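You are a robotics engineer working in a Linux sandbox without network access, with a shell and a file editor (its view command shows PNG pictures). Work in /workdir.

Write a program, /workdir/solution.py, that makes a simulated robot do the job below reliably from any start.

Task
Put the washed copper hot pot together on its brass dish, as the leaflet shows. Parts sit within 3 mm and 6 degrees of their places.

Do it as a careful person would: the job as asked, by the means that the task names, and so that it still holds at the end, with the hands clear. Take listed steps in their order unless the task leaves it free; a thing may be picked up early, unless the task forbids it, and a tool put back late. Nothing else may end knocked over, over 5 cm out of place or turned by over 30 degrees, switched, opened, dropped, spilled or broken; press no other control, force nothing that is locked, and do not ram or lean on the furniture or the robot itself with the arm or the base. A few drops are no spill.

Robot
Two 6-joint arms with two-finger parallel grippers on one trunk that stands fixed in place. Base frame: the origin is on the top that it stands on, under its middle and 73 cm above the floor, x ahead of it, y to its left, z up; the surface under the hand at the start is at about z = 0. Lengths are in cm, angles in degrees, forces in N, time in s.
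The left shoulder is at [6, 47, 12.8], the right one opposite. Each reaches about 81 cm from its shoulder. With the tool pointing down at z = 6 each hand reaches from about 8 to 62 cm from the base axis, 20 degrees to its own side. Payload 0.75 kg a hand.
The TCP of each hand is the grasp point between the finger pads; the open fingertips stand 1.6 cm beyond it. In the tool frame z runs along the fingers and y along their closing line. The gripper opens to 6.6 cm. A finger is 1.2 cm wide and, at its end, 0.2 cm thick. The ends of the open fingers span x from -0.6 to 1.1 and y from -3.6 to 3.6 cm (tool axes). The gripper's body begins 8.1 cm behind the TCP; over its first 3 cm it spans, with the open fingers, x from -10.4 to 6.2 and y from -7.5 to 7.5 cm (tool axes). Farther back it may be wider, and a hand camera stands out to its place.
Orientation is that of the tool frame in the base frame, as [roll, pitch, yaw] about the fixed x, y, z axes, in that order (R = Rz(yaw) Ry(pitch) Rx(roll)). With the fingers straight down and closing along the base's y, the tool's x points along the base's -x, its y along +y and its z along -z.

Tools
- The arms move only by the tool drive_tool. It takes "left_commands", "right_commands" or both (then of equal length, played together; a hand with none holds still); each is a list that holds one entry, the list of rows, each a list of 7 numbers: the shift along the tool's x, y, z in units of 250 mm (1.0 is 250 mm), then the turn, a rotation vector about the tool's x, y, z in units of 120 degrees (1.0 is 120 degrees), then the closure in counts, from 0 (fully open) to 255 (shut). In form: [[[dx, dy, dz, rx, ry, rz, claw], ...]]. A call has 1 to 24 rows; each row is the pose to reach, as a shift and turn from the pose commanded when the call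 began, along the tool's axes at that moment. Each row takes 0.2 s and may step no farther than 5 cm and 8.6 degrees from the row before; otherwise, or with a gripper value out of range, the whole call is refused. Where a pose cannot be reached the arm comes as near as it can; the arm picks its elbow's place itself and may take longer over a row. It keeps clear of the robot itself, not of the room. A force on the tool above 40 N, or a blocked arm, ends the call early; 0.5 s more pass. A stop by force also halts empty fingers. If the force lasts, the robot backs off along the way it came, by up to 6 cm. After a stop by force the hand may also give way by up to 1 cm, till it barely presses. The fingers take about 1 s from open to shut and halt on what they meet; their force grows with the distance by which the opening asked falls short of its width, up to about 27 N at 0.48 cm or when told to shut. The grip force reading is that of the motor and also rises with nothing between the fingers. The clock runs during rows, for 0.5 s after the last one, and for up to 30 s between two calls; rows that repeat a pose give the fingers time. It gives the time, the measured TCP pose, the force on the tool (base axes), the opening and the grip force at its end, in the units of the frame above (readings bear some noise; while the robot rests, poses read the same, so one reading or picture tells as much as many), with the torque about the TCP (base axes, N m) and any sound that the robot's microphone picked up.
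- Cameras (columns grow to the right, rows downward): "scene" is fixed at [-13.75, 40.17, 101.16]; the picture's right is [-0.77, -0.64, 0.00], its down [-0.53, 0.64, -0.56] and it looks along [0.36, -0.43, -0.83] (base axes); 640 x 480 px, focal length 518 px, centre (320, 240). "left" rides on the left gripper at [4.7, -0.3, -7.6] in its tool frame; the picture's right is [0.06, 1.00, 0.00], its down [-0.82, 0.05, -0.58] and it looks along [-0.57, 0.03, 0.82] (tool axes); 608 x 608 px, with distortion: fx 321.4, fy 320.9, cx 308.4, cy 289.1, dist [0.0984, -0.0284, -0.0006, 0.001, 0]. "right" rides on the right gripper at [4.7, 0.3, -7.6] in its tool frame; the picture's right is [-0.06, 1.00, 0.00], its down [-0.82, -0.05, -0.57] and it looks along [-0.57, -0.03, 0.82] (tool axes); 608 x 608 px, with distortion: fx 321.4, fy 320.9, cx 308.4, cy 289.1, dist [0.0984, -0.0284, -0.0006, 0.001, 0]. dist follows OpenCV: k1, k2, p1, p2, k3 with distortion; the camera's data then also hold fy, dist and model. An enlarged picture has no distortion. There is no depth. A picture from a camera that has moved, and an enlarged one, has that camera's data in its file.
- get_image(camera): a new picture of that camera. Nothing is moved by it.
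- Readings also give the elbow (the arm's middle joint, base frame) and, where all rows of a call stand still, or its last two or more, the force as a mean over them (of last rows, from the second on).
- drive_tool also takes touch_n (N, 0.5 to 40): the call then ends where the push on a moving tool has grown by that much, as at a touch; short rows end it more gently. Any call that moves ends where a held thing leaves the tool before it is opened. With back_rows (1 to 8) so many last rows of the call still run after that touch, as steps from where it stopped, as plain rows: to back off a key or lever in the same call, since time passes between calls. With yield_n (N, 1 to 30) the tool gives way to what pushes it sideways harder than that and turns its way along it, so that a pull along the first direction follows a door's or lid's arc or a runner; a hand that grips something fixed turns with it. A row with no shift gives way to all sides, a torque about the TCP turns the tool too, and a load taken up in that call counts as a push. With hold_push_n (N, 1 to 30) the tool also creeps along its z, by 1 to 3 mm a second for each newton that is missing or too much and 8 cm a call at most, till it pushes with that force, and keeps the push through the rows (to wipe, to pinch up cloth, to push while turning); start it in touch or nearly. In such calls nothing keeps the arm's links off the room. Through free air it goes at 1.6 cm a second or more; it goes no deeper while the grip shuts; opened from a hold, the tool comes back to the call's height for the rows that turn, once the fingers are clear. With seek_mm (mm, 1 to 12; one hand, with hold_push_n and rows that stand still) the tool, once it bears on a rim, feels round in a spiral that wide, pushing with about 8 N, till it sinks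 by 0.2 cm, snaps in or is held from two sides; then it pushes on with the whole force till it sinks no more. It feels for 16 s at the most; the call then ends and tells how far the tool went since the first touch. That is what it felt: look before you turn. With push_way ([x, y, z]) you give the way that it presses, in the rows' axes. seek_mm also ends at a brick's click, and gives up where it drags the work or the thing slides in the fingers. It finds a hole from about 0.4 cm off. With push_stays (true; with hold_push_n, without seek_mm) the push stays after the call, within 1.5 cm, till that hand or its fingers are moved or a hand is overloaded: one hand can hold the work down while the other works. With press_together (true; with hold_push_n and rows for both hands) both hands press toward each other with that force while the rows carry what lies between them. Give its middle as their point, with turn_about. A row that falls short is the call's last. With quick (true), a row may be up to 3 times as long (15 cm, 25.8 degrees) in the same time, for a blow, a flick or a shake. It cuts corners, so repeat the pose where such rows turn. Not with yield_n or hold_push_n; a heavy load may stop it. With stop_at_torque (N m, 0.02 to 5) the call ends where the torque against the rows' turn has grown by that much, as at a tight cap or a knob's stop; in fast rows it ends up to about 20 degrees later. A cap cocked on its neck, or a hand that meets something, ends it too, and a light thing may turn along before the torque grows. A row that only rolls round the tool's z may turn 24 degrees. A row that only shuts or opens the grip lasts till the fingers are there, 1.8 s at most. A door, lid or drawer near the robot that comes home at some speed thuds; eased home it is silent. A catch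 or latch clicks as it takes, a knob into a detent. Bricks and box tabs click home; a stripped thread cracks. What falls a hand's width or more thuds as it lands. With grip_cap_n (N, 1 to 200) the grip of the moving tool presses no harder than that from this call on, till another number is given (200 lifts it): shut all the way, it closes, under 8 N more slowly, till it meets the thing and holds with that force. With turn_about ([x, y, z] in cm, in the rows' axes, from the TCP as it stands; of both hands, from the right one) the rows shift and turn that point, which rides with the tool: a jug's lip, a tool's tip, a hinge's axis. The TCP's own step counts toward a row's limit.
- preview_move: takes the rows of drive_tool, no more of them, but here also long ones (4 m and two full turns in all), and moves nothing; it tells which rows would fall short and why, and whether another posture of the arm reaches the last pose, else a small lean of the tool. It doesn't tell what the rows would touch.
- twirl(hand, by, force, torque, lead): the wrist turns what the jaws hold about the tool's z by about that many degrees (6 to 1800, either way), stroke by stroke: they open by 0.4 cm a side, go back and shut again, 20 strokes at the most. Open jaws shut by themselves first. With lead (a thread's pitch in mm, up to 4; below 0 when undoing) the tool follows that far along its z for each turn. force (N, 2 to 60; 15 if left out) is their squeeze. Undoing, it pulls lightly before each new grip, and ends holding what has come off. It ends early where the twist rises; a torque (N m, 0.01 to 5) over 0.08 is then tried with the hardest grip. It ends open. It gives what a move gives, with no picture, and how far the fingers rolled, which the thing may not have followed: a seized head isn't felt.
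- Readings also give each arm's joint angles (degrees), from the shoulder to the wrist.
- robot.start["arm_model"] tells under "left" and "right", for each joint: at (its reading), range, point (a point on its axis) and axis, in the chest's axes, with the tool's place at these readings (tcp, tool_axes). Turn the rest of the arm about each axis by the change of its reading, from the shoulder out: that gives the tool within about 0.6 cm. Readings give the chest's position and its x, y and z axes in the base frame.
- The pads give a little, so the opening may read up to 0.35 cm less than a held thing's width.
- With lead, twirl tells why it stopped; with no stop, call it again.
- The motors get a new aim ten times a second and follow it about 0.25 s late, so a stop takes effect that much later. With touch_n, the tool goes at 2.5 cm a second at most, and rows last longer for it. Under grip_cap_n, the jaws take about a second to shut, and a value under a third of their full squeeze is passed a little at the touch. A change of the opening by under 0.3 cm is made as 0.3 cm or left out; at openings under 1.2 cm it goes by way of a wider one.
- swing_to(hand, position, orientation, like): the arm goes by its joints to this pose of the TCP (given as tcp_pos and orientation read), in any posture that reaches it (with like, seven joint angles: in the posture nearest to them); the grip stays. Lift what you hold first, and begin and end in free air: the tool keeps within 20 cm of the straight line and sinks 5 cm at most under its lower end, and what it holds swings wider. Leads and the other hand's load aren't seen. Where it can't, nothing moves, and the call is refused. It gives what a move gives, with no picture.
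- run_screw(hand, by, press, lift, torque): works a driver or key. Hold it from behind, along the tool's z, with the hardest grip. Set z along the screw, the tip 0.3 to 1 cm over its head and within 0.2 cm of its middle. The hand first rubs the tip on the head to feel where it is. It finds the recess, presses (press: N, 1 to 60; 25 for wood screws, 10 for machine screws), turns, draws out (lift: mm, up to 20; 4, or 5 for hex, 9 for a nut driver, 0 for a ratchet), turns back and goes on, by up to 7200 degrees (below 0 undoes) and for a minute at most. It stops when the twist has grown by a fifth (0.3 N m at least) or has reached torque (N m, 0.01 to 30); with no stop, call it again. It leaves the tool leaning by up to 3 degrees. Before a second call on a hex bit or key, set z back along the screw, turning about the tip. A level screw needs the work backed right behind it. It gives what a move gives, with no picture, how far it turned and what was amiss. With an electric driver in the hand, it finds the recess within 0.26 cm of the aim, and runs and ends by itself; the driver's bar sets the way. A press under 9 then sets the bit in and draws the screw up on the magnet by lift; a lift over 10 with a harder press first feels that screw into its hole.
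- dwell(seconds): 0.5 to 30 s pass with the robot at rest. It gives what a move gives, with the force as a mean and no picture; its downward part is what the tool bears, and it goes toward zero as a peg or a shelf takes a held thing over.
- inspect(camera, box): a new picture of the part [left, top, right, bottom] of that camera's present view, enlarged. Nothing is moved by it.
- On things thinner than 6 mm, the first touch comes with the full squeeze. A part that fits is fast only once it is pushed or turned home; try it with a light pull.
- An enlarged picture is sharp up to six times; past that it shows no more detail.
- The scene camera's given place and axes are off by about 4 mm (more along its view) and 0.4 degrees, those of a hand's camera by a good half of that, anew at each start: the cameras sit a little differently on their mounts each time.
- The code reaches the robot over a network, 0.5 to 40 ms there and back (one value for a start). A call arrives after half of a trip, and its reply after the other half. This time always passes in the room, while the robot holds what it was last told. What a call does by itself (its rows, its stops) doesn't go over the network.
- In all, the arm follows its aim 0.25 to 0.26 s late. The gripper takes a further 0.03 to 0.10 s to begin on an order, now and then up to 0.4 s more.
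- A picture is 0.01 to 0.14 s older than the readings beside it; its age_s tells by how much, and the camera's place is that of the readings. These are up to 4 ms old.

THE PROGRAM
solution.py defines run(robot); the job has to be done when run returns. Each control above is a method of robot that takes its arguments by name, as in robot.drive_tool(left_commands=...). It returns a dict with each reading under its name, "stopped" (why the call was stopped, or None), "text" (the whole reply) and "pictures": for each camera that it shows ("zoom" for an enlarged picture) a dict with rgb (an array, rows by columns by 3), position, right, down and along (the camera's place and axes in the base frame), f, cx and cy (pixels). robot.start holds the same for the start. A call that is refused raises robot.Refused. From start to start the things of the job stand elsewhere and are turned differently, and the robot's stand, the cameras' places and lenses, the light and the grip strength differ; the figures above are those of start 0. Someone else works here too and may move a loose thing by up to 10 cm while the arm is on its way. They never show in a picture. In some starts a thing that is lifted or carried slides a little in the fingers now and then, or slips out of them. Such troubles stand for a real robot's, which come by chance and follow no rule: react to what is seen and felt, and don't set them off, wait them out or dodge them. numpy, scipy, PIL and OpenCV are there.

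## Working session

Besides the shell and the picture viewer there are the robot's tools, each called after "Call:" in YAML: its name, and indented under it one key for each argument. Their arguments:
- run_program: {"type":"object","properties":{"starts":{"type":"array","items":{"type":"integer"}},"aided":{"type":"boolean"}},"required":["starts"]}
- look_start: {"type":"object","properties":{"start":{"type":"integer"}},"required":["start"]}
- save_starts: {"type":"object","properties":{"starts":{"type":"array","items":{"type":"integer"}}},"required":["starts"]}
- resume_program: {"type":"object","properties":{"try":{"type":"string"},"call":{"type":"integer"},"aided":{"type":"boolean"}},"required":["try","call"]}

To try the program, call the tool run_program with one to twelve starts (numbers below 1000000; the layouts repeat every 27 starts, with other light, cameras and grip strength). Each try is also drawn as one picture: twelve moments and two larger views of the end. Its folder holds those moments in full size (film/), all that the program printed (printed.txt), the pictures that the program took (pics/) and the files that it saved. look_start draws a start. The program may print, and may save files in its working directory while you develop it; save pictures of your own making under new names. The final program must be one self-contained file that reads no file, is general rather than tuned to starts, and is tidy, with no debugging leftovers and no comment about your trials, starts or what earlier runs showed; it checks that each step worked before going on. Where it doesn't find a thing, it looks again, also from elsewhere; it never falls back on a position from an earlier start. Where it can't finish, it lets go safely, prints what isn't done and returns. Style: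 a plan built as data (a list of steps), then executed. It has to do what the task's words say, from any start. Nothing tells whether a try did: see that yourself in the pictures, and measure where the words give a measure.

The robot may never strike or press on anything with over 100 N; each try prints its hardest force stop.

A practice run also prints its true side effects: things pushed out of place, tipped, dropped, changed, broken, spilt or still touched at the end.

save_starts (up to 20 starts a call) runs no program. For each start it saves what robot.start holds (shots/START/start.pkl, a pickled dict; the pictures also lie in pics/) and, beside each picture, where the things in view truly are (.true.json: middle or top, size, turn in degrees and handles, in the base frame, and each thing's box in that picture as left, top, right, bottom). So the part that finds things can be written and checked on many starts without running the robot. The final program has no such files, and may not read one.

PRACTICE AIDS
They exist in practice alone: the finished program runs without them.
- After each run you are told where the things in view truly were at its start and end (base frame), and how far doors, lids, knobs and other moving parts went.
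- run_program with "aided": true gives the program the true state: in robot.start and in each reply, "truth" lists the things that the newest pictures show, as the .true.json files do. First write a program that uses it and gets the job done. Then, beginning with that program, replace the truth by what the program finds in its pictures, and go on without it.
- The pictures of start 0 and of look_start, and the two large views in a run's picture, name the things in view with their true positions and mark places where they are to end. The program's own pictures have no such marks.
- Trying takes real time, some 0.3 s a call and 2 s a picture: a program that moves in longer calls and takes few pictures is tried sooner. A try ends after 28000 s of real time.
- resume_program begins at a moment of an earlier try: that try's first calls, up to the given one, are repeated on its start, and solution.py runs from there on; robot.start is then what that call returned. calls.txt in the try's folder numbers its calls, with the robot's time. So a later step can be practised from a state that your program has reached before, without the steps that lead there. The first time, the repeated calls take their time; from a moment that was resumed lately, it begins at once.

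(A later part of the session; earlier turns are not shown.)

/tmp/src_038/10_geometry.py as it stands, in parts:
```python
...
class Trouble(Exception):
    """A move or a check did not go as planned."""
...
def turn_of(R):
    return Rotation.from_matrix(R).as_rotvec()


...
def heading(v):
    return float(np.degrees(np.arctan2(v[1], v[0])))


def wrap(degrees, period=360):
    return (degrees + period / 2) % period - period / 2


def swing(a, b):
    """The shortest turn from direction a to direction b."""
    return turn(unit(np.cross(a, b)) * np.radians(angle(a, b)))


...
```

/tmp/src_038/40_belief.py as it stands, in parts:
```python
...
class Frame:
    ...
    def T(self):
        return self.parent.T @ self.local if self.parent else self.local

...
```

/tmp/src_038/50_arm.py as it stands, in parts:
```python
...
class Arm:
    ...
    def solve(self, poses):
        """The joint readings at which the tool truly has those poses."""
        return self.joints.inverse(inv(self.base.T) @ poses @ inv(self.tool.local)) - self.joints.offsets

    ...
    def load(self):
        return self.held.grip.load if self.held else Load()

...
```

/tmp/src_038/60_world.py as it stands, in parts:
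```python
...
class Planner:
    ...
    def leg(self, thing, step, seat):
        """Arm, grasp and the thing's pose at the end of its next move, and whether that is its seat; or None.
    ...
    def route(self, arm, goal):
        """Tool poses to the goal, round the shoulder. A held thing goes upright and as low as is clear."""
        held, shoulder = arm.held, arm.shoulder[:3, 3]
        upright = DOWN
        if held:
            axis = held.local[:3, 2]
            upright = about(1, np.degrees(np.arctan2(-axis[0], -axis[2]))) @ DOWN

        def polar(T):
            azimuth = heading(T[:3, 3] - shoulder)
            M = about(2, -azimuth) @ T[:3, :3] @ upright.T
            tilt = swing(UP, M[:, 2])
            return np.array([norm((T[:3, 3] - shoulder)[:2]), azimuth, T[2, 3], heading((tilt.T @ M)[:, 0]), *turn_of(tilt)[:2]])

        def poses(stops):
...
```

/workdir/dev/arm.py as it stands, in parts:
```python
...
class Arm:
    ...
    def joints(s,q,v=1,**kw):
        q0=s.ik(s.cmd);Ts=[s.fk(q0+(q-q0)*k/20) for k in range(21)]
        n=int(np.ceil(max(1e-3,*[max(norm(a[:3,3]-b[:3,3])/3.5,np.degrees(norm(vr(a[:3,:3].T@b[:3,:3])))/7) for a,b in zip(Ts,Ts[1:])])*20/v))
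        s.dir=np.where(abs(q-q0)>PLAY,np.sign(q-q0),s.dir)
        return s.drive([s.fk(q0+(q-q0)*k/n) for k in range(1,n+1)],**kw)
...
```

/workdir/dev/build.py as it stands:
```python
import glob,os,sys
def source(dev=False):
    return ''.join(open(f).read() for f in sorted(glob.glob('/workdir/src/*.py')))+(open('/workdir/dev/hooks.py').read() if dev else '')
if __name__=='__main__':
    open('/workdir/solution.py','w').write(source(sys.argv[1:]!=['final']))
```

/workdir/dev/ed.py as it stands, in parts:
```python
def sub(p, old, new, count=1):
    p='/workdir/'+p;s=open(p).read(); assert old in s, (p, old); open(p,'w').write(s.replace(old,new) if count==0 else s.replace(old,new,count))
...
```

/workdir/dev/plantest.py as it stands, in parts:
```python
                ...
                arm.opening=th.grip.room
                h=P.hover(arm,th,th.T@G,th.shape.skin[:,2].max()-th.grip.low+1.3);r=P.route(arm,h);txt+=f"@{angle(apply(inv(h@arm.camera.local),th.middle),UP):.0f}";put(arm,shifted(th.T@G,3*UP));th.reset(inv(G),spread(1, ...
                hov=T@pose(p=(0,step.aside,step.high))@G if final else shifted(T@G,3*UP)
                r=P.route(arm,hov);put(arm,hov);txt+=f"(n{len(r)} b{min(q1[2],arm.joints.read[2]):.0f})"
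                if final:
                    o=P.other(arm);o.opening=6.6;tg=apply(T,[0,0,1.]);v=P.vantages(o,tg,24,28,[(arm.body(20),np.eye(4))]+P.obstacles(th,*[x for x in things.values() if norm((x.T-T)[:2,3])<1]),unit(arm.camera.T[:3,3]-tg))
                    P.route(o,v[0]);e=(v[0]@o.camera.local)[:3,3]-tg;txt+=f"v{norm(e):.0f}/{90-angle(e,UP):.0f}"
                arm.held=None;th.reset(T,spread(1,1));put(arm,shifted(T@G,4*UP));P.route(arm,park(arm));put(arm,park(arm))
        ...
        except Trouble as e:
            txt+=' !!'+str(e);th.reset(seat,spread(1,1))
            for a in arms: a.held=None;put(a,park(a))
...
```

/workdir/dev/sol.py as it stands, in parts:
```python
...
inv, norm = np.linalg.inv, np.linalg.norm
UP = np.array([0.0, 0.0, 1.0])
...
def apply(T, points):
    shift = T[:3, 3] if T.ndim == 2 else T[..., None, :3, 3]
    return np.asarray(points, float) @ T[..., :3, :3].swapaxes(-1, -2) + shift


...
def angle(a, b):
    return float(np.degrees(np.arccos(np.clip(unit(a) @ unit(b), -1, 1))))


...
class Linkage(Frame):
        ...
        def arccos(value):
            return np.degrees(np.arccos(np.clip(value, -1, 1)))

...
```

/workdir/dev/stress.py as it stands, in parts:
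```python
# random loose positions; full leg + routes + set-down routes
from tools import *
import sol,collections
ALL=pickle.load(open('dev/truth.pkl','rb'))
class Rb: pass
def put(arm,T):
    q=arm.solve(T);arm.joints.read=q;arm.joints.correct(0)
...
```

```bash
cd /workdir; export OMP_NUM_THREADS=1
python3 - <<'E'
import sys; sys.path.insert(0,'dev')
from ed import sub
sub('src/60_world.py',"np.degrees(np.arctan2(-axis[0], -axis[2]))","np.degrees(np.arctan2(axis[0], -axis[2]))")
s=open('dev/plantest.py').read()
s=s.replace('''txt+=f"(n{len(r)} b{min(q1[2],arm.joints.read[2]):.0f})"''','''txt+=f"(n{len(r)} b{min(q1[2],arm.joints.read[2]):.0f} t{np.degrees(np.arccos((r@th.local)[:,2,2].min().clip(-1,1))):.0f} z{(r@th.local)[:,2,3].max():.0f})"''')
s=s.replace('''txt+=f"@{angle(apply(inv(h@arm.camera.local),th.middle),UP):.0f}";''','').replace(''';txt+=f"v{norm(e):.0f}/{90-angle(e,UP):.0f}"''','')
open('dev/plantest.py','w').write(s)
E
cat dev/sol.py | head -c 400; echo; cat dev/tools.py | head -20
(timeout 550 python3 dev/plantest.py 0,1,2,3,4,5,6,7,8,9,10,11,12,13 > /tmp/pa.txt 2>&1 &  timeout 550 python3 dev/plantest.py 14,15,16,17,18,19,20,21,22,23,24,25,26 > /tmp/pb.txt 2>&1; wait); cat /tmp/pa.txt /tmp/pb.txt
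```

```text
"""Puts the copper hot pot together on its brass dish.

PLAN lists the steps. The parts are found by laying models of their edges on the pictures. One Gaussian belief holds
the errors of the cameras, the joints and the parts, so that each picture also corrects the arms. While one hand
lowers a part into its seat, the camera of the other watches from the side.
Lengths are in cm and angles in degree
import sys,pickle,json,glob,time; sys.path.insert(0,'/workdir/dev')
import build; open('/workdir/dev/sol.py','w').write(build.source())
from sol import *
from montage import montage
np.set_printoptions(precision=3,suppress=True,linewidth=170)
def key(n): return n.split()[-1]
def truthpose(t):
    n=key(t['name']);R=about(2,t['yaw']);c=np.array(t['centre'])
    if t['tilt']: R=about(1,-t['tilt'])@R
    return pose(R,c-R@[0,4.4 if n=='lid' else 0,dict(dish=1.8,pan=2.6,grate=1.6,pedestal=6,pot=10,lid=3,pipe=6.6,damper=3.2)[n]/2])
def draw(pic,items,scale=1,img=None,gain=True):
    im=pic.rgb[:,:,::-1].copy() if img is None else img
    if gain: im=(255*(im/255.)**.65).astype(np.uint8)
    im=cv2.resize(im,None,fx=scale,fy=scale,interpolation=cv2.INTER_CUBIC)
    for it in items:
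        cam,shape,T=it[:3];sc=it[3] if len(it)>3 else ()
        px,n,m,_=outline(pic,cam,shape,T,sc)
        if not len(px): continue
        st,ex=pic.peaks(px,n,4);w=pull(st,ex,m,np.zeros(6),1.)[0]
        for p,k in zip(px,w): cv2.circle(im,tuple(np.rint(((p+.5)*scale-.5)*8).astype(int)),8,(0,255,0) if k>.3 else (255,0,255),-1,cv2.LINE_AA,3)
0 8s pan:R10(n21 b76 t0 z5) grat:R0(n21 b63 t0 z8) pede:R20(n15 b59 t0 z8) pot:R10(n32 b60 t0 z11) lid :L50(n49 b49 t0 z18) lid :R50(n48 b49 t0 z22) pipe:R10(n26 b48 t0 z22) damp:R20(n98 b58 t0 z27)
1 7s pan:R10(n12 b57 t0 z5) grat:R10(n17 b56 t0 z8) pede:L20(n15 b56 t0 z8) pot:R30(n24 b67 t0 z11) lid :L10(n42 b55 t0 z18) lid :L30(n58 b33 t0 z22) pipe:R30(n61 b56 t0 z22) damp:R30(n64 b53 t0 z27)
2 8s pan:L20(n41 b43 t0 z5) grat:R20(n32 b53 t0 z8) pede:L30(n30 b53 t0 z8) pot:R40(n26 b65 t0 z11) lid :L40(n46 b46 t0 z22) lid :L50(n37 b46 t0 z22) pipe:R40(n54 b55 t0 z22) damp:R40(n67 b53 t19 z27)
3 9s pan:L10(n46 b56 t16 z6) grat:R10(n49 b66 t15 z8) pede:L10(n18 b53 t0 z8) pot:R20(n24 b64 t0 z11) lid :L30(n39 b49 t0 z22) lid :L30(n71 b51 t0 z22) pipe:R20(n47 b52 t13 z22) damp:R20(n78 b48 t0 z27)
4 7s pan:L0(n17 b64 t0 z5) grat:R20(n26 b42 t0 z8) pede:L10(n19 b71 t0 z8) pot:R50(n41 b69 t0 z11) lid :L20(n52 b48 t0 z22) lid :L0(n34 b63 t0 z18) pipe:L20(n33 b53 t11 z22) damp:R40(n60 b43 t0 z27)
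5 6s pan:L0(n20 b67 t0 z5) grat:R30(n63 b50 t13 z8) pede:L0(n19 b63 t0 z8) pot:R50(n28 b63 t0 z11) lid :L20(n45 b50 t0 z22) lid :L0(n39 b67 t0 z18) pipe:R50(n43 b54 t0 z22) damp:L30(n35 b59 t0 z27)
6 8s pan:R0(n22 b71 t16 z6) grat:R0(n20 b98 t0 z8) pede:R10(n16 b58 t0 z8) pot:R0(n25 b85 t0 z11) lid :L10>(n22 b65 t0 z4)R0(n32 b62 t0 z18) lid :R40(n46 b57 t0 z22) pipe:R0(n36 b74 t0 z22) damp:R20(n109 b87 t20 z27)
7 8s pan:L10(n45 b64 t13 z6) grat:R30(n41 b40 t0 z8) pede:L10(n16 b60 t0 z8) pot:R10>(n28 b74 t0 z4)L30(n33 b68 t0 z11) lid :L30(n55 b47 t0 z22) lid :L10(n50 b64 t5 z18) pipe:L20(n37 b48 t0 z22) damp:L30(n52 b59 t0 z23)
8 7s pan:R20(n61 b60 t13 z8) grat:R0(n18 b84 t0 z8) pede:R10(n18 b68 t0 z8) pot:R0(n37 b70 t0 z11) lid :L50(n41 b43 t0 z18) lid :L0>(n21 b71 t0 z4)R10(n35 b61 t0 z22) pipe:R0(n27 b59 t0 z22) damp:R0(n49 b54 t0 z27)
9 7s pan:L10(n44 b72 t15 z6) grat:L10(n49 b71 t16 z8) pede:L10(n17 b69 t0 z8) pot:R50(n25 b69 t0 z11) lid :L20(n46 b41 t0 z22) lid :L10(n64 b71 t0 z18) pipe:L30(n28 b47 t0 z22) damp:R40(n65 b44 t25 z27)
10 7s pan:L0(n16 b66 t0 z5) grat:L10(n19 b57 t0 z8) pede:L10(n21 b72 t0 z8) pot:R50(n32 b68 t0 z11) lid :L0(n40 b66 t0 z18) lid :L20(n68 b48 t0 z22) pipe:R40(n60 b44 t9 z22) damp:R40(n74 b41 t22 z27)
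11 7s pan:L0(n18 b63 t0 z5) grat:R10(n14 b52 t0 z8) pede:L10(n20 b69 t0 z8) pot:R30(n28 b64 t0 z11) lid :L0(n35 b63 t0 z18) lid :L20(n44 b44 t0 z22) pipe:R30(n56 b53 t9 z22) damp:R30(n70 b50 t0 z27)
12 10s pan:L10(n17 b71 t0 z5) grat:R40(n37 b52 t0 z11) pede:L10(n16 b66 t0 z8) pot:R0>(n17 b68 t0 z4)L40(n20 b72 t0 z11) lid :L20(n83 b44 t8 z22) lid :L0(n94 b51 t0 z22) pipe:L40(n37 b51 t0 z22) damp:L20(n39 b52 t20 z27)
13 7s pan:R20(n21 b48 t0 z5) grat:R10(n21 b74 t1 z8) pede:L30(n30 b52 t0 z8) pot:R20(n26 b71 t0 z11) lid :L0>(n45 b82 t0 z4)R20(n40 b53 t0 z22) lid :L40(n93 b53 t0 z18) pipe:R-10(n70 b47 t16 z22) damp:R20(n49 b57 t0 z27)
14 7s pan:R20(n16 b57 t0 z5) grat:R20(n36 b56 t0 z8) pede:L30(n28 b48 t0 z8) pot:R40(n30 b68 t0 z11) lid :L50(n47 b48 t0 z22) lid :L50(n39 b41 t0 z22) pipe:R30(n53 b42 t0 z22) damp:R40(n70 b55 t20 z27)
15 6s pan:L20(n28 b45 t0 z5) grat:R0(n18 b74 t0 z8) pede:L20(n21 b42 t0 z8) pot:R10(n35 b70 t0 z11) lid :L40(n64 b47 t0 z22) lid :L50(n77 b48 t0 z22) pipe:R10(n47 b59 t0 z22) damp:R30 !!no clear way for the right arm
16 8s pan:R20(n27 b53 t0 z5) grat:R0(n17 b62 t0 z8) pede:R20(n18 b53 t0 z8) pot:R20(n47 b71 t0 z11) lid :L30(n65 b41 t0 z18) lid :L0>(n21 b71 t0 z4)R10(n33 b57 t0 z22) pipe:R10(n31 b46 t0 z22) damp:R20(n83 b56 t0 z27)
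17 7s pan:R20(n22 b57 t0 z5) grat:R10(n20 b54 t0 z8) pede:L20(n21 b50 t0 z8) pot:R30(n24 b65 t0 z11) lid :L40(n56 b52 t0 z22) lid :L40(n71 b47 t0 z22) pipe:R30(n63 b55 t0 z22) damp:R30(n51 b51 t22 z27)
18 8s pan:R10(n20 b69 t0 z5) grat:R-10(n39 b62 t0 z11) pede:R30(n17 b56 t0 z8) pot:R20(n28 b66 t0 z11) lid :L0>(n44 b72 t0 z4)R10(n33 b48 t0 z22) lid :L30(n69 b43 t0 z18) pipe:R20(n29 b55 t0 z22) damp:R20(n76 b51 t31 z27)
19 7s pan:L10(n16 b61 t0 z5) grat:R30(n38 b48 t0 z8) pede:L10(n17 b68 t0 z8) pot:R0>(n25 b74 t0 z6)L40(n35 b77 t0 z11) lid :L0(n40 b83 t1 z18) lid :L10(n56 b59 t0 z18) pipe:R50(n57 b52 t0 z22) damp:R50(n58 b50 t0 z27)
20 7s grat:R10(n59 b58 t0 z6) pede:L40(n19 b52 t0 z8) pot:R30(n43 b69 t0 z11) lid :L30(n51 b47 t0 z18) lid :L0>(n33 b82 t10 z4)R20(n34 b51 t0 z22) pipe:R20(n54 b43 t0 z22) damp:R30(n69 b55 t0 z27)
21 6s pan:R20(n19 b59 t0 z5) grat:R0(n23 b79 t0 z8) pede:R20(n16 b54 t0 z8) pot:R0(n47 b65 t0 z11) lid :L20(n88 b42 t0 z18) lid :R50(n41 b40 t0 z22) pipe:R0(n48 b53 t0 z22) damp:R30 !!no clear way for the right arm
22 7s pan:R10(n16 b61 t0 z5) grat:R20(n21 b62 t0 z8) pede:L30(n25 b53 t0 z8) pot:R30(n25 b70 t0 z11) lid :L40(n37 b49 t0 z22) lid :L40(n50 b39 t0 z22) pipe:R20(n54 b45 t0 z22) damp:R30(n62 b57 t0 z27)
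23 7s pan:L20(n43 b57 t0 z5) grat:L20(n42 b56 t0 z8) pede:L20(n14 b53 t0 z8) pot:R10>(n18 b74 t0 z4)L40(n20 b68 t0 z11) lid :L30(n62 b42 t0 z22) lid :L40(n43 b42 t0 z22) pipe:R50(n42 b52 t0 z22) damp:R50(n58 b50 t0 z27)
24 5s pan:R0(n34 b51 t0 z5) grat:R0(n31 b50 t0 z11) pede:R30(n20 b58 t0 z8) pot:R20(n23 b61 t0 z11) lid :L50(n47 b52 t0 z22) lid :L50(n51 b46 t0 z22) pipe:R-20(n53 b46 t0 z22) damp:R20(n38 b45 t0 z27)
25 8s pan:R10(n45 b82 t15 z6) grat:R10(n22 b90 t0 z8) pede:R30(n28 b55 t0 z8) pot:R0(n27 b67 t0 z11) lid :L30(n43 b49 t0 z18) lid :L0>(n47 b82 t0 z4)R20(n48 b58 t0 z22) pipe:R0(n56 b55 t13 z22) damp:R20(n71 b73 t16 z27)
26 8s pan:R10(n24 b76 t0 z5) grat:R10(n47 b75 t18 z8) pede:R30(n15 b55 t0 z8) pot:R20(n38 b71 t0 z11) lid :L30(n68 b45 t0 z18) lid :L20>(n54 b77 t0 z4)R10(n42 b60 t0 z22) pipe:R10(n32 b47 t0 z22) damp:R20(n55 b57 t0 z27)
```

```bash
cd /workdir; export OMP_NUM_THREADS=1
python3 - <<'E'
import pickle
A=pickle.load(open('dev/truth.pkl','rb'))
for s in (2,3,6,18,15,21):
    print(s,[(t['name'].split()[-1],t['tilt'],t['centre']) for t in A[s] if t['tilt'] or 'damper' in t['name']])
E
sed -i 's/np.degrees(np.arctan2(axis\[0\], -axis\[2\]))/np.degrees(np.arctan2(-axis[0], -axis[2]))/' src/60_world.py
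timeout 300 python3 dev/plantest.py 15,21,18,5,9
sed -i 's/np.degrees(np.arctan2(-axis\[0\], -axis\[2\]))/np.degrees(np.arctan2(axis[0], -axis[2]))/' src/60_world.py; grep -n "arctan2(axis" src/60_world.py
```

```text
2 [('damper', 19, [16.8, -19.4, 2.1])]
3 [('pan', 16, [17.2, 8.5, 1.9]), ('grate', 15, [16.7, -1.9, 1.3]), ('pipe', 13, [16.5, -13.9, 3.8]), ('damper', 0, [26.2, -45.6, 2.4])]
6 [('pan', 16, [17.3, 1.1, 1.9]), ('damper', 20, [16.8, -59.8, 2.1])]
18 [('damper', 31, [16.6, -22.0, 2.2])]
15 [('damper', 21, [15.3, -36.1, 2.1])]
21 [('damper', 20, [16.9, -37.3, 2.1])]
15 7s pan:L20(n29 b45 t6 z7) grat:R0(n18 b74 t0 z8) pede:L20(n22 b42 t1 z9) pot:R10(n35 b70 t2 z11) lid :L40(n87 b47 t58 z24) lid :L50(n91 b48 t60 z21) pipe:R10(n46 b59 t0 z22) damp:R30 !!no clear way for the right arm
21 8s pan:R20(n20 b59 t4 z7) grat:R0(n23 b79 t0 z8) pede:R20(n17 b54 t1 z9) pot:R0(n47 b65 t0 z11) lid :L20(n87 b42 t28 z18) lid :R50(n48 b40 t21 z23) pipe:R0(n48 b53 t0 z22) damp:R30(n96 b82 t69 z29)
18 6s pan:R10(n21 b69 t0 z6) grat:R-10(n51 b62 t7 z8) pede:R30(n17 b56 t2 z8) pot:R20(n32 b66 t11 z12) lid :L0>(n44 b72 t0 z4)R10(n30 b48 t2 z19) lid :L30(n72 b43 t23 z18) pipe:R20(n29 b55 t0 z22) damp:R20(n77 b51 t38 z28)
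5 6s pan:L0(n20 b67 t0 z5) grat:R30(n73 b50 t52 z9) pede:L0(n19 b63 t0 z8) pot:R50(n38 b63 t22 z14) lid :L20(n46 b50 t12 z24) lid :L0(n39 b67 t0 z18) pipe:R50(n55 b54 t31 z24) damp:L30(n35 b59 t0 z27)
9 6s pan:L10(n45 b72 t15 z6) grat:L10(n50 b71 t16 z8) pede:L10(n18 b69 t0 z8) pot:R50(n34 b69 t18 z14) lid :L20(n47 b41 t11 z24) lid :L10(n64 b71 t13 z18) pipe:L30(n26 b47 t3 z21) damp:R40(n79 b44 t64 z28)
225:            upright = about(1, np.degrees(np.arctan2(axis[0], -axis[2]))) @ DOWN
```

```bash
cd /workdir; export OMP_NUM_THREADS=1
python3 - <<'E'
s=open('dev/plantest.py').read()
s=s.replace("            txt+=' !!'+str(e);","            FAILS.append(pickle.loads(pickle.dumps((P,arms.index(arm),hov if arm.held else h,'carry' if arm.held else 'hover',step.part))));pickle.dump(FAILS,open('/tmp/fails0.pkl','wb'))\n            txt+=' !!'+str(e);").replace("class Rb: pass","class Rb: pass\nFAILS=[]")
open('dev/plantest.py','w').write(s)
E
rm -f /tmp/fails*.pkl; timeout 300 python3 dev/plantest.py 15,21; sed -i 's/^from tools import \*$/from tools import *\nclass Rb: pass/' dev/routedbg.py;  timeout 200 python3 dev/routedbg.py; grep -l "no clear way" runs/03[0-9]_*/printed.txt | head -20; sed -n 1,60p dev/stress.py
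```

```text
15 5s pan:L20(n28 b45 t0 z5) grat:R0(n18 b74 t0 z8) pede:L20(n21 b42 t0 z8) pot:R10(n35 b70 t0 z11) lid :L40(n64 b47 t0 z22) lid :L50(n77 b48 t0 z22) pipe:R10(n47 b59 t0 z22) damp:R30 !!no clear way for the right arm
21 5s pan:R20(n19 b59 t0 z5) grat:R0(n23 b79 t0 z8) pede:R20(n16 b54 t0 z8) pot:R0(n47 b65 t0 z11) lid :L20(n88 b42 t0 z18) lid :R50(n41 b40 t0 z22) pipe:R0(n48 b53 t0 z22) damp:R30 !!no clear way for the right arm
carry damper q0 [  71.   -4.  133.  -14.   75. -160.] q1 [57. 10. 78. -1. 62.  2.]
   Counter({('joint', 5): 465, ('joint', 0): 120, ('joint', 4): 15})
carry damper q0 [  57.   -8.  134.  -10.   73. -160.] q1 [58.  7. 82. -5. 62.  9.]
   Counter({('joint', 5): 465, ('joint', 0): 120, ('joint', 4): 15})
# random loose positions; full leg + routes + set-down routes
from tools import *
import sol,collections
ALL=pickle.load(open('dev/truth.pkl','rb'))
class Rb: pass
def put(arm,T):
    q=arm.solve(T);arm.joints.read=q;arm.joints.correct(0)
def park(arm): return pose(DOWN,arm.shoulder[:3,3]+[21,0,13])
rng=np.random.default_rng(int(sys.argv[1]));N=collections.Counter();fails=[];t0=time.time()
while time.time()-t0<float(sys.argv[2]):
    s=int(rng.integers(27))
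    rb=Rb();rb.start=pickle.load(open(f'shots/{s}/start.pkl','rb'));B=Belief();arms=[Arm(rb,B,h) for h in('left','right')]
    things={n:Thing(B,n) for n in ['dish']+[p.part for p in PLAN]};k=0
    for t in ALL[s]:
        n=key(t['name'])
        if n=='lid': k+=1;n=f'lid {k}'
        if n in things: things[n].local=truthpose(t);things[n].known=True
    P=Planner(arms,things)
    for a in arms: put(a,park(a));a.opening=6.6
    i=int(rng.choice([0,1,2,3,3,4,4,4,5,5,5,6,7]))
    for step in PLAN[:i]:
        things[step.part].reset(things[step.on].T@pose(about(2,step.yaw if step.yaw is not None else rng.uniform(0,360)),step.rise*UP),spread(1,1));things[step.part].known=True
    step=PLAN[i];th=things[step.part];seat=things[step.on].T@pose(about(2,step.yaw or 0),step.rise*UP)
    if not th.known: continue
    if rng.random()<.4:
        sp=list(P.free_spots(th));sp,c=sp[rng.integers(len(sp))];th.local=sp@th.spun(YAWS[(c+3*rng.random(len(c))).argmin()])
    else:
        T=shifted(th.T@th.spun(rng.uniform(-60,60)),np.r_[rng.uniform(-7,7,2),0])
        if (clearance(apply(T,th.shape.skin)+UP,P.obstacles(th))).min()<.5: continue
        th.local=T
    N['cases']+=1;what='';start=th.T[:3,3].copy()
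    def route(arm,goal,w):
        global what;what=w;global last;last=(arm,goal);return P.route(arm,goal)
    try:
        for it in range(3):
            what='leg';arm,G,T,final=P.leg(th,step,seat)
            h=P.hover(arm,th,th.T@G,th.shape.skin[:,2].max()-th.grip.low+1.3);route(arm,h,'hover');put(arm,shifted(th.T@G,3*UP));th.reset(inv(G),spread(1,1),arm.tool);arm.held=th;arm.opening=th.grip.width
            hov=T@pose(p=(0,step.aside,step.high))@G if final else shifted(T@G,3*UP)
            route(arm,hov,'carry' if final else 'relay');put(arm,hov)
            if final:
                put(arm,shifted(T@G,(step.low+3.5)*UP));what='rest';R=P.resting_place(arm);route(arm,shifted(R,3*UP)@G,'back')
            arm.held=None;arm.opening=6.6;th.reset(T,spread(1,1));put(arm,shifted(T@G,(th.shape.skin[:,2].max()-th.grip.low+2)*UP));route(arm,park(arm),'park');put(arm,park(arm))
            if final: break
            N['relays']+=1
        else: N['loop']+=1;print('loop',s,step.part,start)
    except Trouble as e:
        N[what]+=1;print(s,step.part,what,start,'dish',things['dish'].T[:2,3],e,flush=True)
        if what not in('leg','rest'):
            for a in arms: a.robot=None
            fails.append((P,arms.index(last[0]),last[1],what,step.part))
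print(N);pickle.dump(fails,open(f'/tmp/fails{sys.argv[1]}.pkl','wb'))
```

```bash
cd /workdir; export OMP_NUM_THREADS=1
python3 - <<'E'
import sys; sys.path.insert(0,'dev')
from ed import sub
sub('src/60_world.py',"""            tilt = swing(UP, M[:, 2])
            return np.array([norm((T[:3, 3] - shoulder)[:2]), azimuth, T[2, 3], heading((tilt.T @ M)[:, 0]), *turn_of(tilt)[:2]])
""","""            tilt, roll = swing(UP, M[:, 2]), arm.solve(T)[5]
            spin = wrap(heading((tilt.T @ M)[:, 0]) + roll) - roll
            return np.array([norm((T[:3, 3] - shoulder)[:2]), azimuth, T[2, 3], spin, *turn_of(tilt)[:2]])
""")
E
timeout 100 python3 dev/plantest.py 15,21; rm -f /tmp/fails*.pkl
(timeout 500 python3 dev/stress.py 1 420 > /tmp/s1.txt 2>&1 & sleep 3; timeout 500 python3 dev/stress.py 2 420 > /tmp/s2.txt 2>&1; wait); cat /tmp/s1.txt /tmp/s2.txt | cut -c1-170
```

```text
15 8s pan:L20(n28 b45 t0 z5) grat:R0(n18 b74 t0 z8) pede:L20(n21 b42 t0 z8) pot:R10(n35 b70 t0 z11) lid :L40(n64 b47 t0 z22) lid :L50(n77 b48 t0 z22) pipe:R10(n47 b59 t0 z22) damp:R30(n92 b78 t21 z23)
21 8s pan:R20(n19 b59 t0 z5) grat:R0(n23 b79 t0 z8) pede:R20(n16 b54 t0 z8) pot:R0(n47 b65 t0 z11) lid :L20(n88 b42 t0 z18) lid :R50(n41 b40 t0 z22) pipe:R0(n48 b53 t0 z22) damp:R30(n84 b82 t20 z27)
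Traceback (most recent call last):
  File "/workdir/dev/stress.py", line 36, in <module>
    what='leg';arm,G,T,final=P.leg(th,step,seat)
               ^^^^^^^^^^^^^
TypeError: cannot unpack non-iterable NoneType object
Traceback (most recent call last):
  File "/workdir/dev/stress.py", line 36, in <module>
    what='leg';arm,G,T,final=P.leg(th,step,seat)
               ^^^^^^^^^^^^^
TypeError: cannot unpack non-iterable NoneType object
```

```bash
cd /workdir; export OMP_NUM_THREADS=1
python3 - <<'E'
s=open('dev/stress.py').read()
s=s.replace("what='leg';arm,G,T,final=P.leg(th,step,seat)","what='leg';leg=P.leg(th,step,seat)\n            if leg is None: raise Trouble('no leg')\n            arm,G,T,final=leg")
open('dev/stress.py','w').write(s)
E
(timeout 500 python3 dev/stress.py 1 420 > /tmp/s1.txt 2>&1 & sleep 3; timeout 500 python3 dev/stress.py 2 420 > /tmp/s2.txt 2>&1; wait); cat /tmp/s1.txt /tmp/s2.txt | cut -c1-170
```

```text
9 lid 1 leg [ 48.639 -19.536   0.8  ] dish [35.6  6.6] no leg
Counter({'cases': 180, 'relays': 37, 'leg': 1})
9 lid 1 leg [ 45.103 -25.      0.8  ] dish [35.6  6.6] no leg
Counter({'cases': 188, 'relays': 30, 'leg': 1})
```

```bash
cd /workdir; python3 dev/build.py; cat dev/sum.sh
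```

```text
#!/bin/bash
# brief view of runs
for d in "$@"; do echo "== $d"; grep "TROUBLE\|SETDOWN\|Error" $d/log.txt | cut -c1-170; done
```

Call:
run_program:
  starts: [545,549,360,571,576,577,579,586,582,588,581,585]

```text
start 545: the program ran to its end; ended at 862 s after 430 calls; force stops 0; side effects: none; picture: runs/041_start545/film.png
truly, at the start (base frame, cm): brass dish middle [35.5, 9.1, 1.7], turned -118.0 degrees; ash pan middle [11.6, 13.6, 1.3], turned -5.0 degrees; charcoal grate middle [15.0, -29.9, 1.2], turned 85.0 degrees; copper pedestal middle [29.8, 28.7, 3.8], turned 11.0 degrees; copper pot middle [38.9, -16.7, 5.8], turned -90.0 degrees; half lid middle [47.8, 46.9, 2.3], turned 174.0 degrees; half lid middle [23.1, 50.9, 2.3], turned 79.0 degrees; chimney pipe middle [24.5, -29.3, 4.1], turned -179.0 degrees; damper middle [20.2, -13.6, 2.4], turned -92.0 degrees; white prep board middle [34.5, 8.8, 0.4], turned -90.0 degrees; hot pot leaflet middle [65.0, 8.5, 13.3], turned -88.0 degrees
truly, at the end (base frame, cm): brass dish middle [35.5, 9.0, 1.7], turned -118.0 degrees; ash pan middle [35.5, 9.1, 2.7], turned 24.0 degrees; copper pedestal middle [35.5, 9.0, 4.4], turned -7.0 degrees; copper pot middle [35.5, 8.9, 11.6], turned 12.0 degrees; half lid middle [36.4, 4.6, 13.3], turned -168.0 degrees; half lid middle [34.6, 13.1, 13.3], turned 12.0 degrees; chimney pipe middle [35.4, 9.0, 17.7], turned -82.0 degrees; damper middle [35.4, 9.1, 21.8], turned -64.0 degrees
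Setback: the pot left the fingers.
The hot pot stands assembled on its dish.
calls 430 pics 160 wall 744 cpu 59 clock 862.1

start 549: the program ran to its end; ended at 849 s after 408 calls; force stops 0; side effects: none; picture: runs/041_start549/film.png
truly, at the start (base frame, cm): brass dish middle [35.6, 6.6, 1.7], turned 98.0 degrees; ash pan middle [17.5, -0.3, 1.9], turned 166.0 degrees; charcoal grate middle [17.4, 13.5, 1.3], turned 173.0 degrees; copper pedestal middle [43.6, 24.5, 3.8], turned 25.0 degrees; copper pot middle [40.5, -15.1, 5.8], turned -90.0 degrees; half lid middle [43.3, 46.4, 2.3], turned -179.0 degrees; half lid middle [24.8, 38.4, 2.3], turned -68.0 degrees; chimney pipe middle [26.5, -11.1, 4.1], turned 30.0 degrees; damper middle [20.4, -36.4, 2.2], turned -48.0 degrees; white prep board middle [36.0, 10.4, 0.4], turned -90.0 degrees; hot pot leaflet middle [67.3, 7.1, 13.3], turned -89.0 degrees
truly, at the end (base frame, cm): brass dish middle [35.6, 6.6, 1.7], turned 98.0 degrees; copper pedestal middle [35.6, 6.7, 4.4], turned 12.0 degrees; copper pot middle [35.6, 6.6, 11.6], turned -147.0 degrees; half lid middle [37.9, 2.8, 13.3], turned -147.0 degrees; half lid middle [33.2, 10.3, 13.3], turned 33.0 degrees; chimney pipe middle [35.6, 6.5, 17.7], turned 3.0 degrees; damper middle [35.6, 6.6, 21.8], turned 103.0 degrees
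Setback: the damper cannot be brought to its seat in this grip.
The hot pot stands assembled on its dish.
calls 408 pics 144 wall 728 cpu 58 clock 848.9

start 360: the program ran to its end; ended at 788 s after 382 calls; force stops 0; side effects: none; picture: runs/041_start360/film.png
truly, at the start (base frame, cm): brass dish middle [35.6, 6.6, 1.7], turned 98.0 degrees; ash pan middle [17.5, -0.3, 1.9], turned 166.0 degrees; charcoal grate middle [17.4, 13.5, 1.3], turned 173.0 degrees; copper pedestal middle [43.6, 24.5, 3.8], turned 25.0 degrees; copper pot middle [40.5, -15.1, 5.8], turned -90.0 degrees; half lid middle [43.3, 46.4, 2.3], turned -179.0 degrees; half lid middle [24.8, 38.4, 2.3], turned -68.0 degrees; chimney pipe middle [26.5, -11.1, 4.1], turned 30.0 degrees; damper middle [20.4, -36.4, 2.2], turned -48.0 degrees; white prep board middle [36.0, 10.4, 0.4], turned -90.0 degrees; hot pot leaflet middle [67.3, 7.1, 13.3], turned -89.0 degrees
truly, at the end (base frame, cm): brass dish middle [35.6, 6.6, 1.7], turned 98.0 degrees; copper pedestal middle [35.6, 6.6, 4.4], turned 6.0 degrees; copper pot middle [35.7, 6.7, 11.6], turned -152.0 degrees; half lid middle [37.7, 2.7, 13.3], turned -152.0 degrees; half lid middle [33.6, 10.6, 13.3], turned 28.0 degrees; chimney pipe middle [35.8, 6.8, 17.7], turned 14.0 degrees; damper middle [35.8, 6.7, 21.8], turned 113.0 degrees
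Setback: the lid 1 is not where it was.
The hot pot stands assembled on its dish.
calls 382 pics 138 wall 660 cpu 54 clock 787.7

start 571: the program ran to its end; ended at 727 s after 379 calls; force stops 0; side effects: none; picture: runs/041_start571/film.png
truly, at the start (base frame, cm): brass dish middle [34.7, 7.3, 1.7], turned 0.0 degrees; ash pan middle [18.9, 21.6, 2.1], turned 25.0 degrees; charcoal grate middle [25.0, -12.5, 1.6], turned 134.0 degrees; copper pedestal middle [44.0, 26.7, 3.8], turned 170.0 degrees; copper pot middle [40.7, -24.5, 5.8], turned 99.0 degrees; half lid middle [43.0, 41.9, 2.3], turned 94.0 degrees; half lid middle [28.1, 35.5, 2.3], turned 54.0 degrees; chimney pipe middle [14.9, -12.5, 3.7], turned -68.0 degrees; damper middle [24.5, -32.0, 2.4], turned -142.0 degrees; white prep board middle [35.2, 9.8, 0.4], turned -92.0 degrees; hot pot leaflet middle [67.5, 13.4, 13.3], turned -91.0 degrees
truly, at the end (base frame, cm): brass dish middle [34.7, 7.2, 1.7], turned 0.0 degrees; copper pedestal middle [34.9, 7.2, 4.4], turned 158.0 degrees; copper pot middle [34.9, 7.2, 11.6], turned -165.0 degrees; half lid middle [36.0, 2.9, 13.3], turned -165.0 degrees; half lid middle [33.7, 11.5, 13.3], turned 16.0 degrees; chimney pipe middle [34.8, 7.2, 17.7], turned -36.0 degrees; damper middle [34.8, 7.2, 21.8], turned -21.0 degrees
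The hot pot stands assembled on its dish.
calls 379 pics 147 wall 663 cpu 50 clock 726.6

start 576: the program ran to its end; ended at 862 s after 417 calls; force stops 0; side effects: none; picture: runs/041_start576/film.png
truly, at the start (base frame, cm): brass dish middle [35.6, 6.6, 1.7], turned 98.0 degrees; ash pan middle [17.5, -0.3, 1.9], turned 166.0 degrees; charcoal grate middle [17.4, 13.5, 1.3], turned 173.0 degrees; copper pedestal middle [43.6, 24.5, 3.8], turned 25.0 degrees; copper pot middle [40.5, -15.1, 5.8], turned -90.0 degrees; half lid middle [43.3, 46.4, 2.3], turned -179.0 degrees; half lid middle [24.8, 38.4, 2.3], turned -68.0 degrees; chimney pipe middle [26.5, -11.1, 4.1], turned 30.0 degrees; damper middle [20.4, -36.4, 2.2], turned -48.0 degrees; white prep board middle [36.0, 10.4, 0.4], turned -90.0 degrees; hot pot leaflet middle [67.3, 7.1, 13.3], turned -89.0 degrees
truly, at the end (base frame, cm): brass dish middle [35.6, 6.6, 1.7], turned 98.0 degrees; ash pan middle [35.6, 6.6, 2.7], turned -80.0 degrees; copper pedestal middle [35.7, 6.8, 4.4], turned 9.0 degrees; copper pot middle [35.7, 6.6, 11.6], turned -151.0 degrees; half lid middle [37.9, 2.7, 13.3], turned -151.0 degrees; half lid middle [33.5, 10.5, 13.3], turned 30.0 degrees; chimney pipe middle [35.6, 6.7, 17.7], turned 76.0 degrees; damper middle [35.6, 6.7, 21.8], turned 114.0 degrees
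Setback: the pipe is not where it was.
The hot pot stands assembled on its dish.
calls 417 pics 147 wall 749 cpu 57 clock 861.5

start 577: the program ran to its end; ended at 723 s after 359 calls; force stops 0; side effects: none; picture: runs/041_start577/film.png
truly, at the start (base frame, cm): brass dish middle [34.6, 7.9, 1.7], turned 76.0 degrees; ash pan middle [21.9, 24.8, 2.1], turned -124.0 degrees; charcoal grate middle [19.8, -6.9, 1.6], turned 173.0 degrees; copper pedestal middle [46.6, 29.2, 3.8], turned -14.0 degrees; copper pot middle [39.3, -28.5, 5.8], turned 66.0 degrees; half lid middle [35.1, 50.4, 2.3], turned 24.0 degrees; half lid middle [23.8, 36.5, 2.3], turned -4.0 degrees; chimney pipe middle [12.8, -26.4, 3.7], turned -42.0 degrees; damper middle [17.4, -37.9, 2.1], turned -63.0 degrees; white prep board middle [33.4, 9.1, 0.4], turned -90.0 degrees; hot pot leaflet middle [64.2, 2.4, 13.3], turned -93.0 degrees
truly, at the end (base frame, cm): brass dish middle [34.6, 7.8, 1.7], turned 76.0 degrees; copper pedestal middle [34.6, 7.9, 4.4], turned -47.0 degrees; copper pot middle [34.7, 7.8, 11.6], turned 40.0 degrees; half lid middle [37.5, 4.5, 13.3], turned -140.0 degrees; half lid middle [31.8, 11.2, 13.3], turned 40.0 degrees; chimney pipe middle [34.6, 7.7, 17.7], turned -152.0 degrees; damper middle [34.5, 7.7, 21.8], turned 125.0 degrees
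The hot pot stands assembled on its dish.
calls 359 pics 128 wall 623 cpu 47 clock 722.8

start 579: the program ran to its end; ended at 989 s after 480 calls; force stops 0; side effects: none; picture: runs/041_start579/film.png
truly, at the start (base frame, cm): brass dish middle [40.3, 9.9, 1.7], turned 156.0 degrees; ash pan middle [21.3, 16.0, 2.1], turned -153.0 degrees; charcoal grate middle [22.5, -31.9, 1.6], turned -44.0 degrees; copper pedestal middle [39.2, 27.2, 3.8], turned 1.0 degrees; copper pot middle [38.9, -28.3, 5.8], turned -90.0 degrees; half lid middle [42.1, 47.8, 2.3], turned -49.0 degrees; half lid middle [14.6, 30.5, 2.0], turned 95.0 degrees; chimney pipe middle [19.9, -18.3, 4.1], turned 88.0 degrees; damper middle [16.5, -9.7, 2.1], turned -114.0 degrees; white prep board middle [35.0, 6.7, 0.4], turned -89.0 degrees; hot pot leaflet middle [65.8, 3.9, 13.3], turned -91.0 degrees
truly, at the end (base frame, cm): brass dish middle [40.3, 9.9, 1.7], turned 156.0 degrees; ash pan middle [40.4, 9.9, 2.7], turned -131.0 degrees; copper pedestal middle [40.4, 9.8, 4.4], turned -14.0 degrees; copper pot middle [40.4, 9.7, 11.6], turned -85.0 degrees; half lid middle [35.9, 9.2, 13.3], turned 96.0 degrees; half lid middle [44.7, 10.2, 13.3], turned -85.0 degrees; chimney pipe middle [40.3, 9.7, 17.7], turned 123.0 degrees; damper middle [40.3, 9.7, 21.8], turned -66.0 degrees
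The hot pot stands assembled on its dish.
calls 480 pics 170 wall 853 cpu 70 clock 989.1

start 586: the program ran to its end; ended at 843 s after 413 calls; force stops 0; side effects: none; picture: runs/041_start586/film.png
truly, at the start (base frame, cm): brass dish middle [29.1, 12.4, 1.7], turned 2.0 degrees; ash pan middle [22.8, -4.8, 2.1], turned -99.0 degrees; charcoal grate middle [20.6, -18.7, 1.6], turned -30.0 degrees; copper pedestal middle [47.5, 15.7, 3.8], turned 78.0 degrees; copper pot middle [40.7, -35.4, 5.8], turned -88.0 degrees; half lid middle [46.3, 30.6, 2.3], turned -38.0 degrees; half lid middle [18.3, 33.0, 2.3], turned -24.0 degrees; chimney pipe middle [27.0, -30.0, 4.1], turned -69.0 degrees; damper middle [25.8, -43.4, 2.4], turned 56.0 degrees; white prep board middle [35.5, -1.3, 0.4], turned -90.0 degrees; hot pot leaflet middle [66.9, -2.6, 13.3], turned -89.0 degrees
truly, at the end (base frame, cm): brass dish middle [29.1, 12.4, 1.7], turned 2.0 degrees; ash pan middle [29.2, 12.3, 2.7], turned -165.0 degrees; copper pedestal middle [29.1, 12.3, 4.4], turned 63.0 degrees; copper pot middle [29.1, 12.2, 11.6], turned 21.0 degrees; half lid middle [27.5, 16.4, 13.3], turned 21.0 degrees; half lid middle [30.5, 8.1, 13.3], turned -159.0 degrees; chimney pipe middle [29.0, 12.4, 17.7], turned -138.0 degrees; damper middle [29.0, 12.4, 21.8], turned 19.0 degrees
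Setback: the pan is not where it was.
The hot pot stands assembled on its dish.
calls 413 pics 144 wall 715 cpu 54 clock 843.0

start 582: the program ran to its end; ended at 899 s after 444 calls; force stops 0; side effects: none; picture: runs/041_start582/film.png
truly, at the start (base frame, cm): brass dish middle [31.1, -8.9, 1.7], turned 10.0 degrees; ash pan middle [26.4, 10.9, 2.1], turned 137.0 degrees; charcoal grate middle [13.5, -14.6, 0.8], turned 41.0 degrees; copper pedestal middle [43.4, 8.5, 3.8], turned 115.0 degrees; copper pot middle [37.2, -48.6, 5.8], turned 91.0 degrees; half lid middle [38.5, 32.4, 2.3], turned 88.0 degrees; half lid middle [18.3, 27.0, 2.3], turned -32.0 degrees; chimney pipe middle [24.1, -50.2, 4.1], turned -76.0 degrees; damper middle [15.3, -36.1, 2.1], turned 123.0 degrees; white prep board middle [34.2, -10.3, 0.4], turned -90.0 degrees; hot pot leaflet middle [65.9, -13.4, 13.3], turned -88.0 degrees
truly, at the end (base frame, cm): brass dish middle [31.1, -9.0, 1.7], turned 10.0 degrees; ash pan middle [31.2, -8.9, 2.7], turned -158.0 degrees; charcoal grate middle [31.2, -8.9, 4.1], turned -57.0 degrees; copper pedestal middle [31.1, -9.1, 4.4], turned 75.0 degrees; copper pot middle [31.0, -9.1, 11.6], turned 110.0 degrees; half lid middle [35.1, -7.5, 13.3], turned -70.0 degrees; half lid middle [26.9, -10.5, 13.3], turned 110.0 degrees; chimney pipe middle [31.1, -8.9, 17.7], turned -11.0 degrees; damper middle [31.0, -8.9, 21.8], turned -53.0 degrees
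Setback: the pan is not where it was.
Setback: the fingers did not close on the grate.
The hot pot stands assembled on its dish.
calls 444 pics 168 wall 819 cpu 63 clock 899.1

start 588: the program ran to its end; ended at 775 s after 381 calls; force stops 0; side effects: none; picture: runs/041_start588/film.png
truly, at the start (base frame, cm): brass dish middle [30.2, -10.6, 1.7], turned 170.0 degrees; ash pan middle [19.9, 10.1, 2.1], turned -89.0 degrees; charcoal grate middle [8.8, -26.4, 0.8], turned 57.0 degrees; copper pedestal middle [47.7, -3.4, 3.8], turned -17.0 degrees; copper pot middle [42.3, -42.2, 5.8], turned -76.0 degrees; half lid middle [43.2, 13.5, 2.3], turned -155.0 degrees; half lid middle [19.1, 25.0, 2.3], turned 172.0 degrees; chimney pipe middle [24.8, -54.7, 4.1], turned -76.0 degrees; damper middle [16.9, -37.3, 2.1], turned 90.0 degrees; white prep board middle [35.3, -12.0, 0.4], turned -89.0 degrees
truly, at the end (base frame, cm): brass dish middle [30.2, -10.6, 1.7], turned 170.0 degrees; ash pan middle [30.2, -10.6, 2.7], turned -173.0 degrees; copper pedestal middle [30.2, -10.5, 4.4], turned 2.0 degrees; copper pot middle [30.3, -10.5, 11.6], turned 33.0 degrees; half lid middle [27.8, -7.0, 13.3], turned 33.0 degrees; half lid middle [32.7, -14.3, 13.3], turned -147.0 degrees; chimney pipe middle [30.2, -10.6, 17.7], turned 3.0 degrees; damper middle [30.2, -10.6, 21.8], turned -72.0 degrees; white prep board middle [35.3, -12.0, 0.4], turned -89.0 degrees
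The hot pot stands assembled on its dish.
calls 381 pics 138 wall 667 cpu 53 clock 775.1

start 581: the program ran to its end; ended at 799 s after 402 calls; force stops 0; side effects: none; picture: runs/041_start581/film.png
truly, at the start (base frame, cm): brass dish middle [44.6, -3.3, 1.7], turned 170.0 degrees; ash pan middle [25.5, -1.7, 2.1], turned 64.0 degrees; charcoal grate middle [28.2, -21.3, 1.6], turned -157.0 degrees; copper pedestal middle [47.3, 18.7, 3.8], turned 176.0 degrees; copper pot middle [41.7, -37.9, 5.8], turned 174.0 degrees; half lid middle [44.5, 36.8, 2.3], turned 50.0 degrees; half lid middle [23.8, 35.4, 2.3], turned -81.0 degrees; damper middle [16.8, -15.9, 2.1], turned -127.0 degrees; white prep board middle [35.5, -1.0, 0.4], turned -90.0 degrees; hot pot leaflet middle [66.9, -0.8, 13.3], turned -91.0 degrees
truly, at the end (base frame, cm): brass dish middle [44.6, -3.3, 1.7], turned 170.0 degrees; copper pedestal middle [44.5, -3.2, 4.4], turned -171.0 degrees; copper pot middle [44.5, -3.1, 11.6], turned 132.0 degrees; half lid middle [41.3, -6.2, 13.3], turned 133.0 degrees; half lid middle [47.8, -0.2, 13.3], turned -47.0 degrees; chimney pipe middle [44.6, -3.3, 17.7], turned 12.0 degrees; damper middle [44.6, -3.4, 21.8], turned 94.0 degrees
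The hot pot stands assembled on its dish.
calls 402 pics 150 wall 752 cpu 51 clock 799.0

start 585: the program ran to its end; ended at 861 s after 429 calls; force stops 0; side effects: none; picture: runs/041_start585/film.png
truly, at the start (base frame, cm): brass dish middle [40.8, -9.9, 1.7], turned -3.0 degrees; ash pan middle [19.0, 3.5, 2.1], turned -77.0 degrees; charcoal grate middle [20.3, -40.4, 1.6], turned -91.0 degrees; copper pedestal middle [35.4, 8.2, 3.8], turned -136.0 degrees; copper pot middle [41.6, -35.0, 5.8], turned -93.0 degrees; half lid middle [39.9, 30.5, 2.3], turned 161.0 degrees; half lid middle [19.2, 22.2, 2.3], turned -64.0 degrees; chimney pipe middle [20.5, -8.9, 4.1], turned 60.0 degrees; damper middle [16.6, -22.0, 2.2], turned 121.0 degrees; white prep board middle [34.6, -10.2, 0.4], turned -89.0 degrees; hot pot leaflet middle [64.4, -16.3, 13.3], turned -90.0 degrees
truly, at the end (base frame, cm): brass dish middle [40.8, -9.8, 1.7], turned -4.0 degrees; ash pan middle [40.9, -9.8, 2.7], turned -114.0 degrees; copper pedestal middle [40.9, -9.8, 4.4], turned -171.0 degrees; copper pot middle [40.9, -9.8, 11.6], turned 20.0 degrees; half lid middle [42.5, -14.0, 13.3], turned -160.0 degrees; half lid middle [39.3, -5.6, 13.3], turned 21.0 degrees; chimney pipe middle [40.9, -9.7, 17.7], turned 35.0 degrees; damper middle [40.8, -9.8, 21.8], turned -21.0 degrees
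The hot pot stands assembled on its dish.
calls 429 pics 146 wall 734 cpu 58 clock 860.6
```

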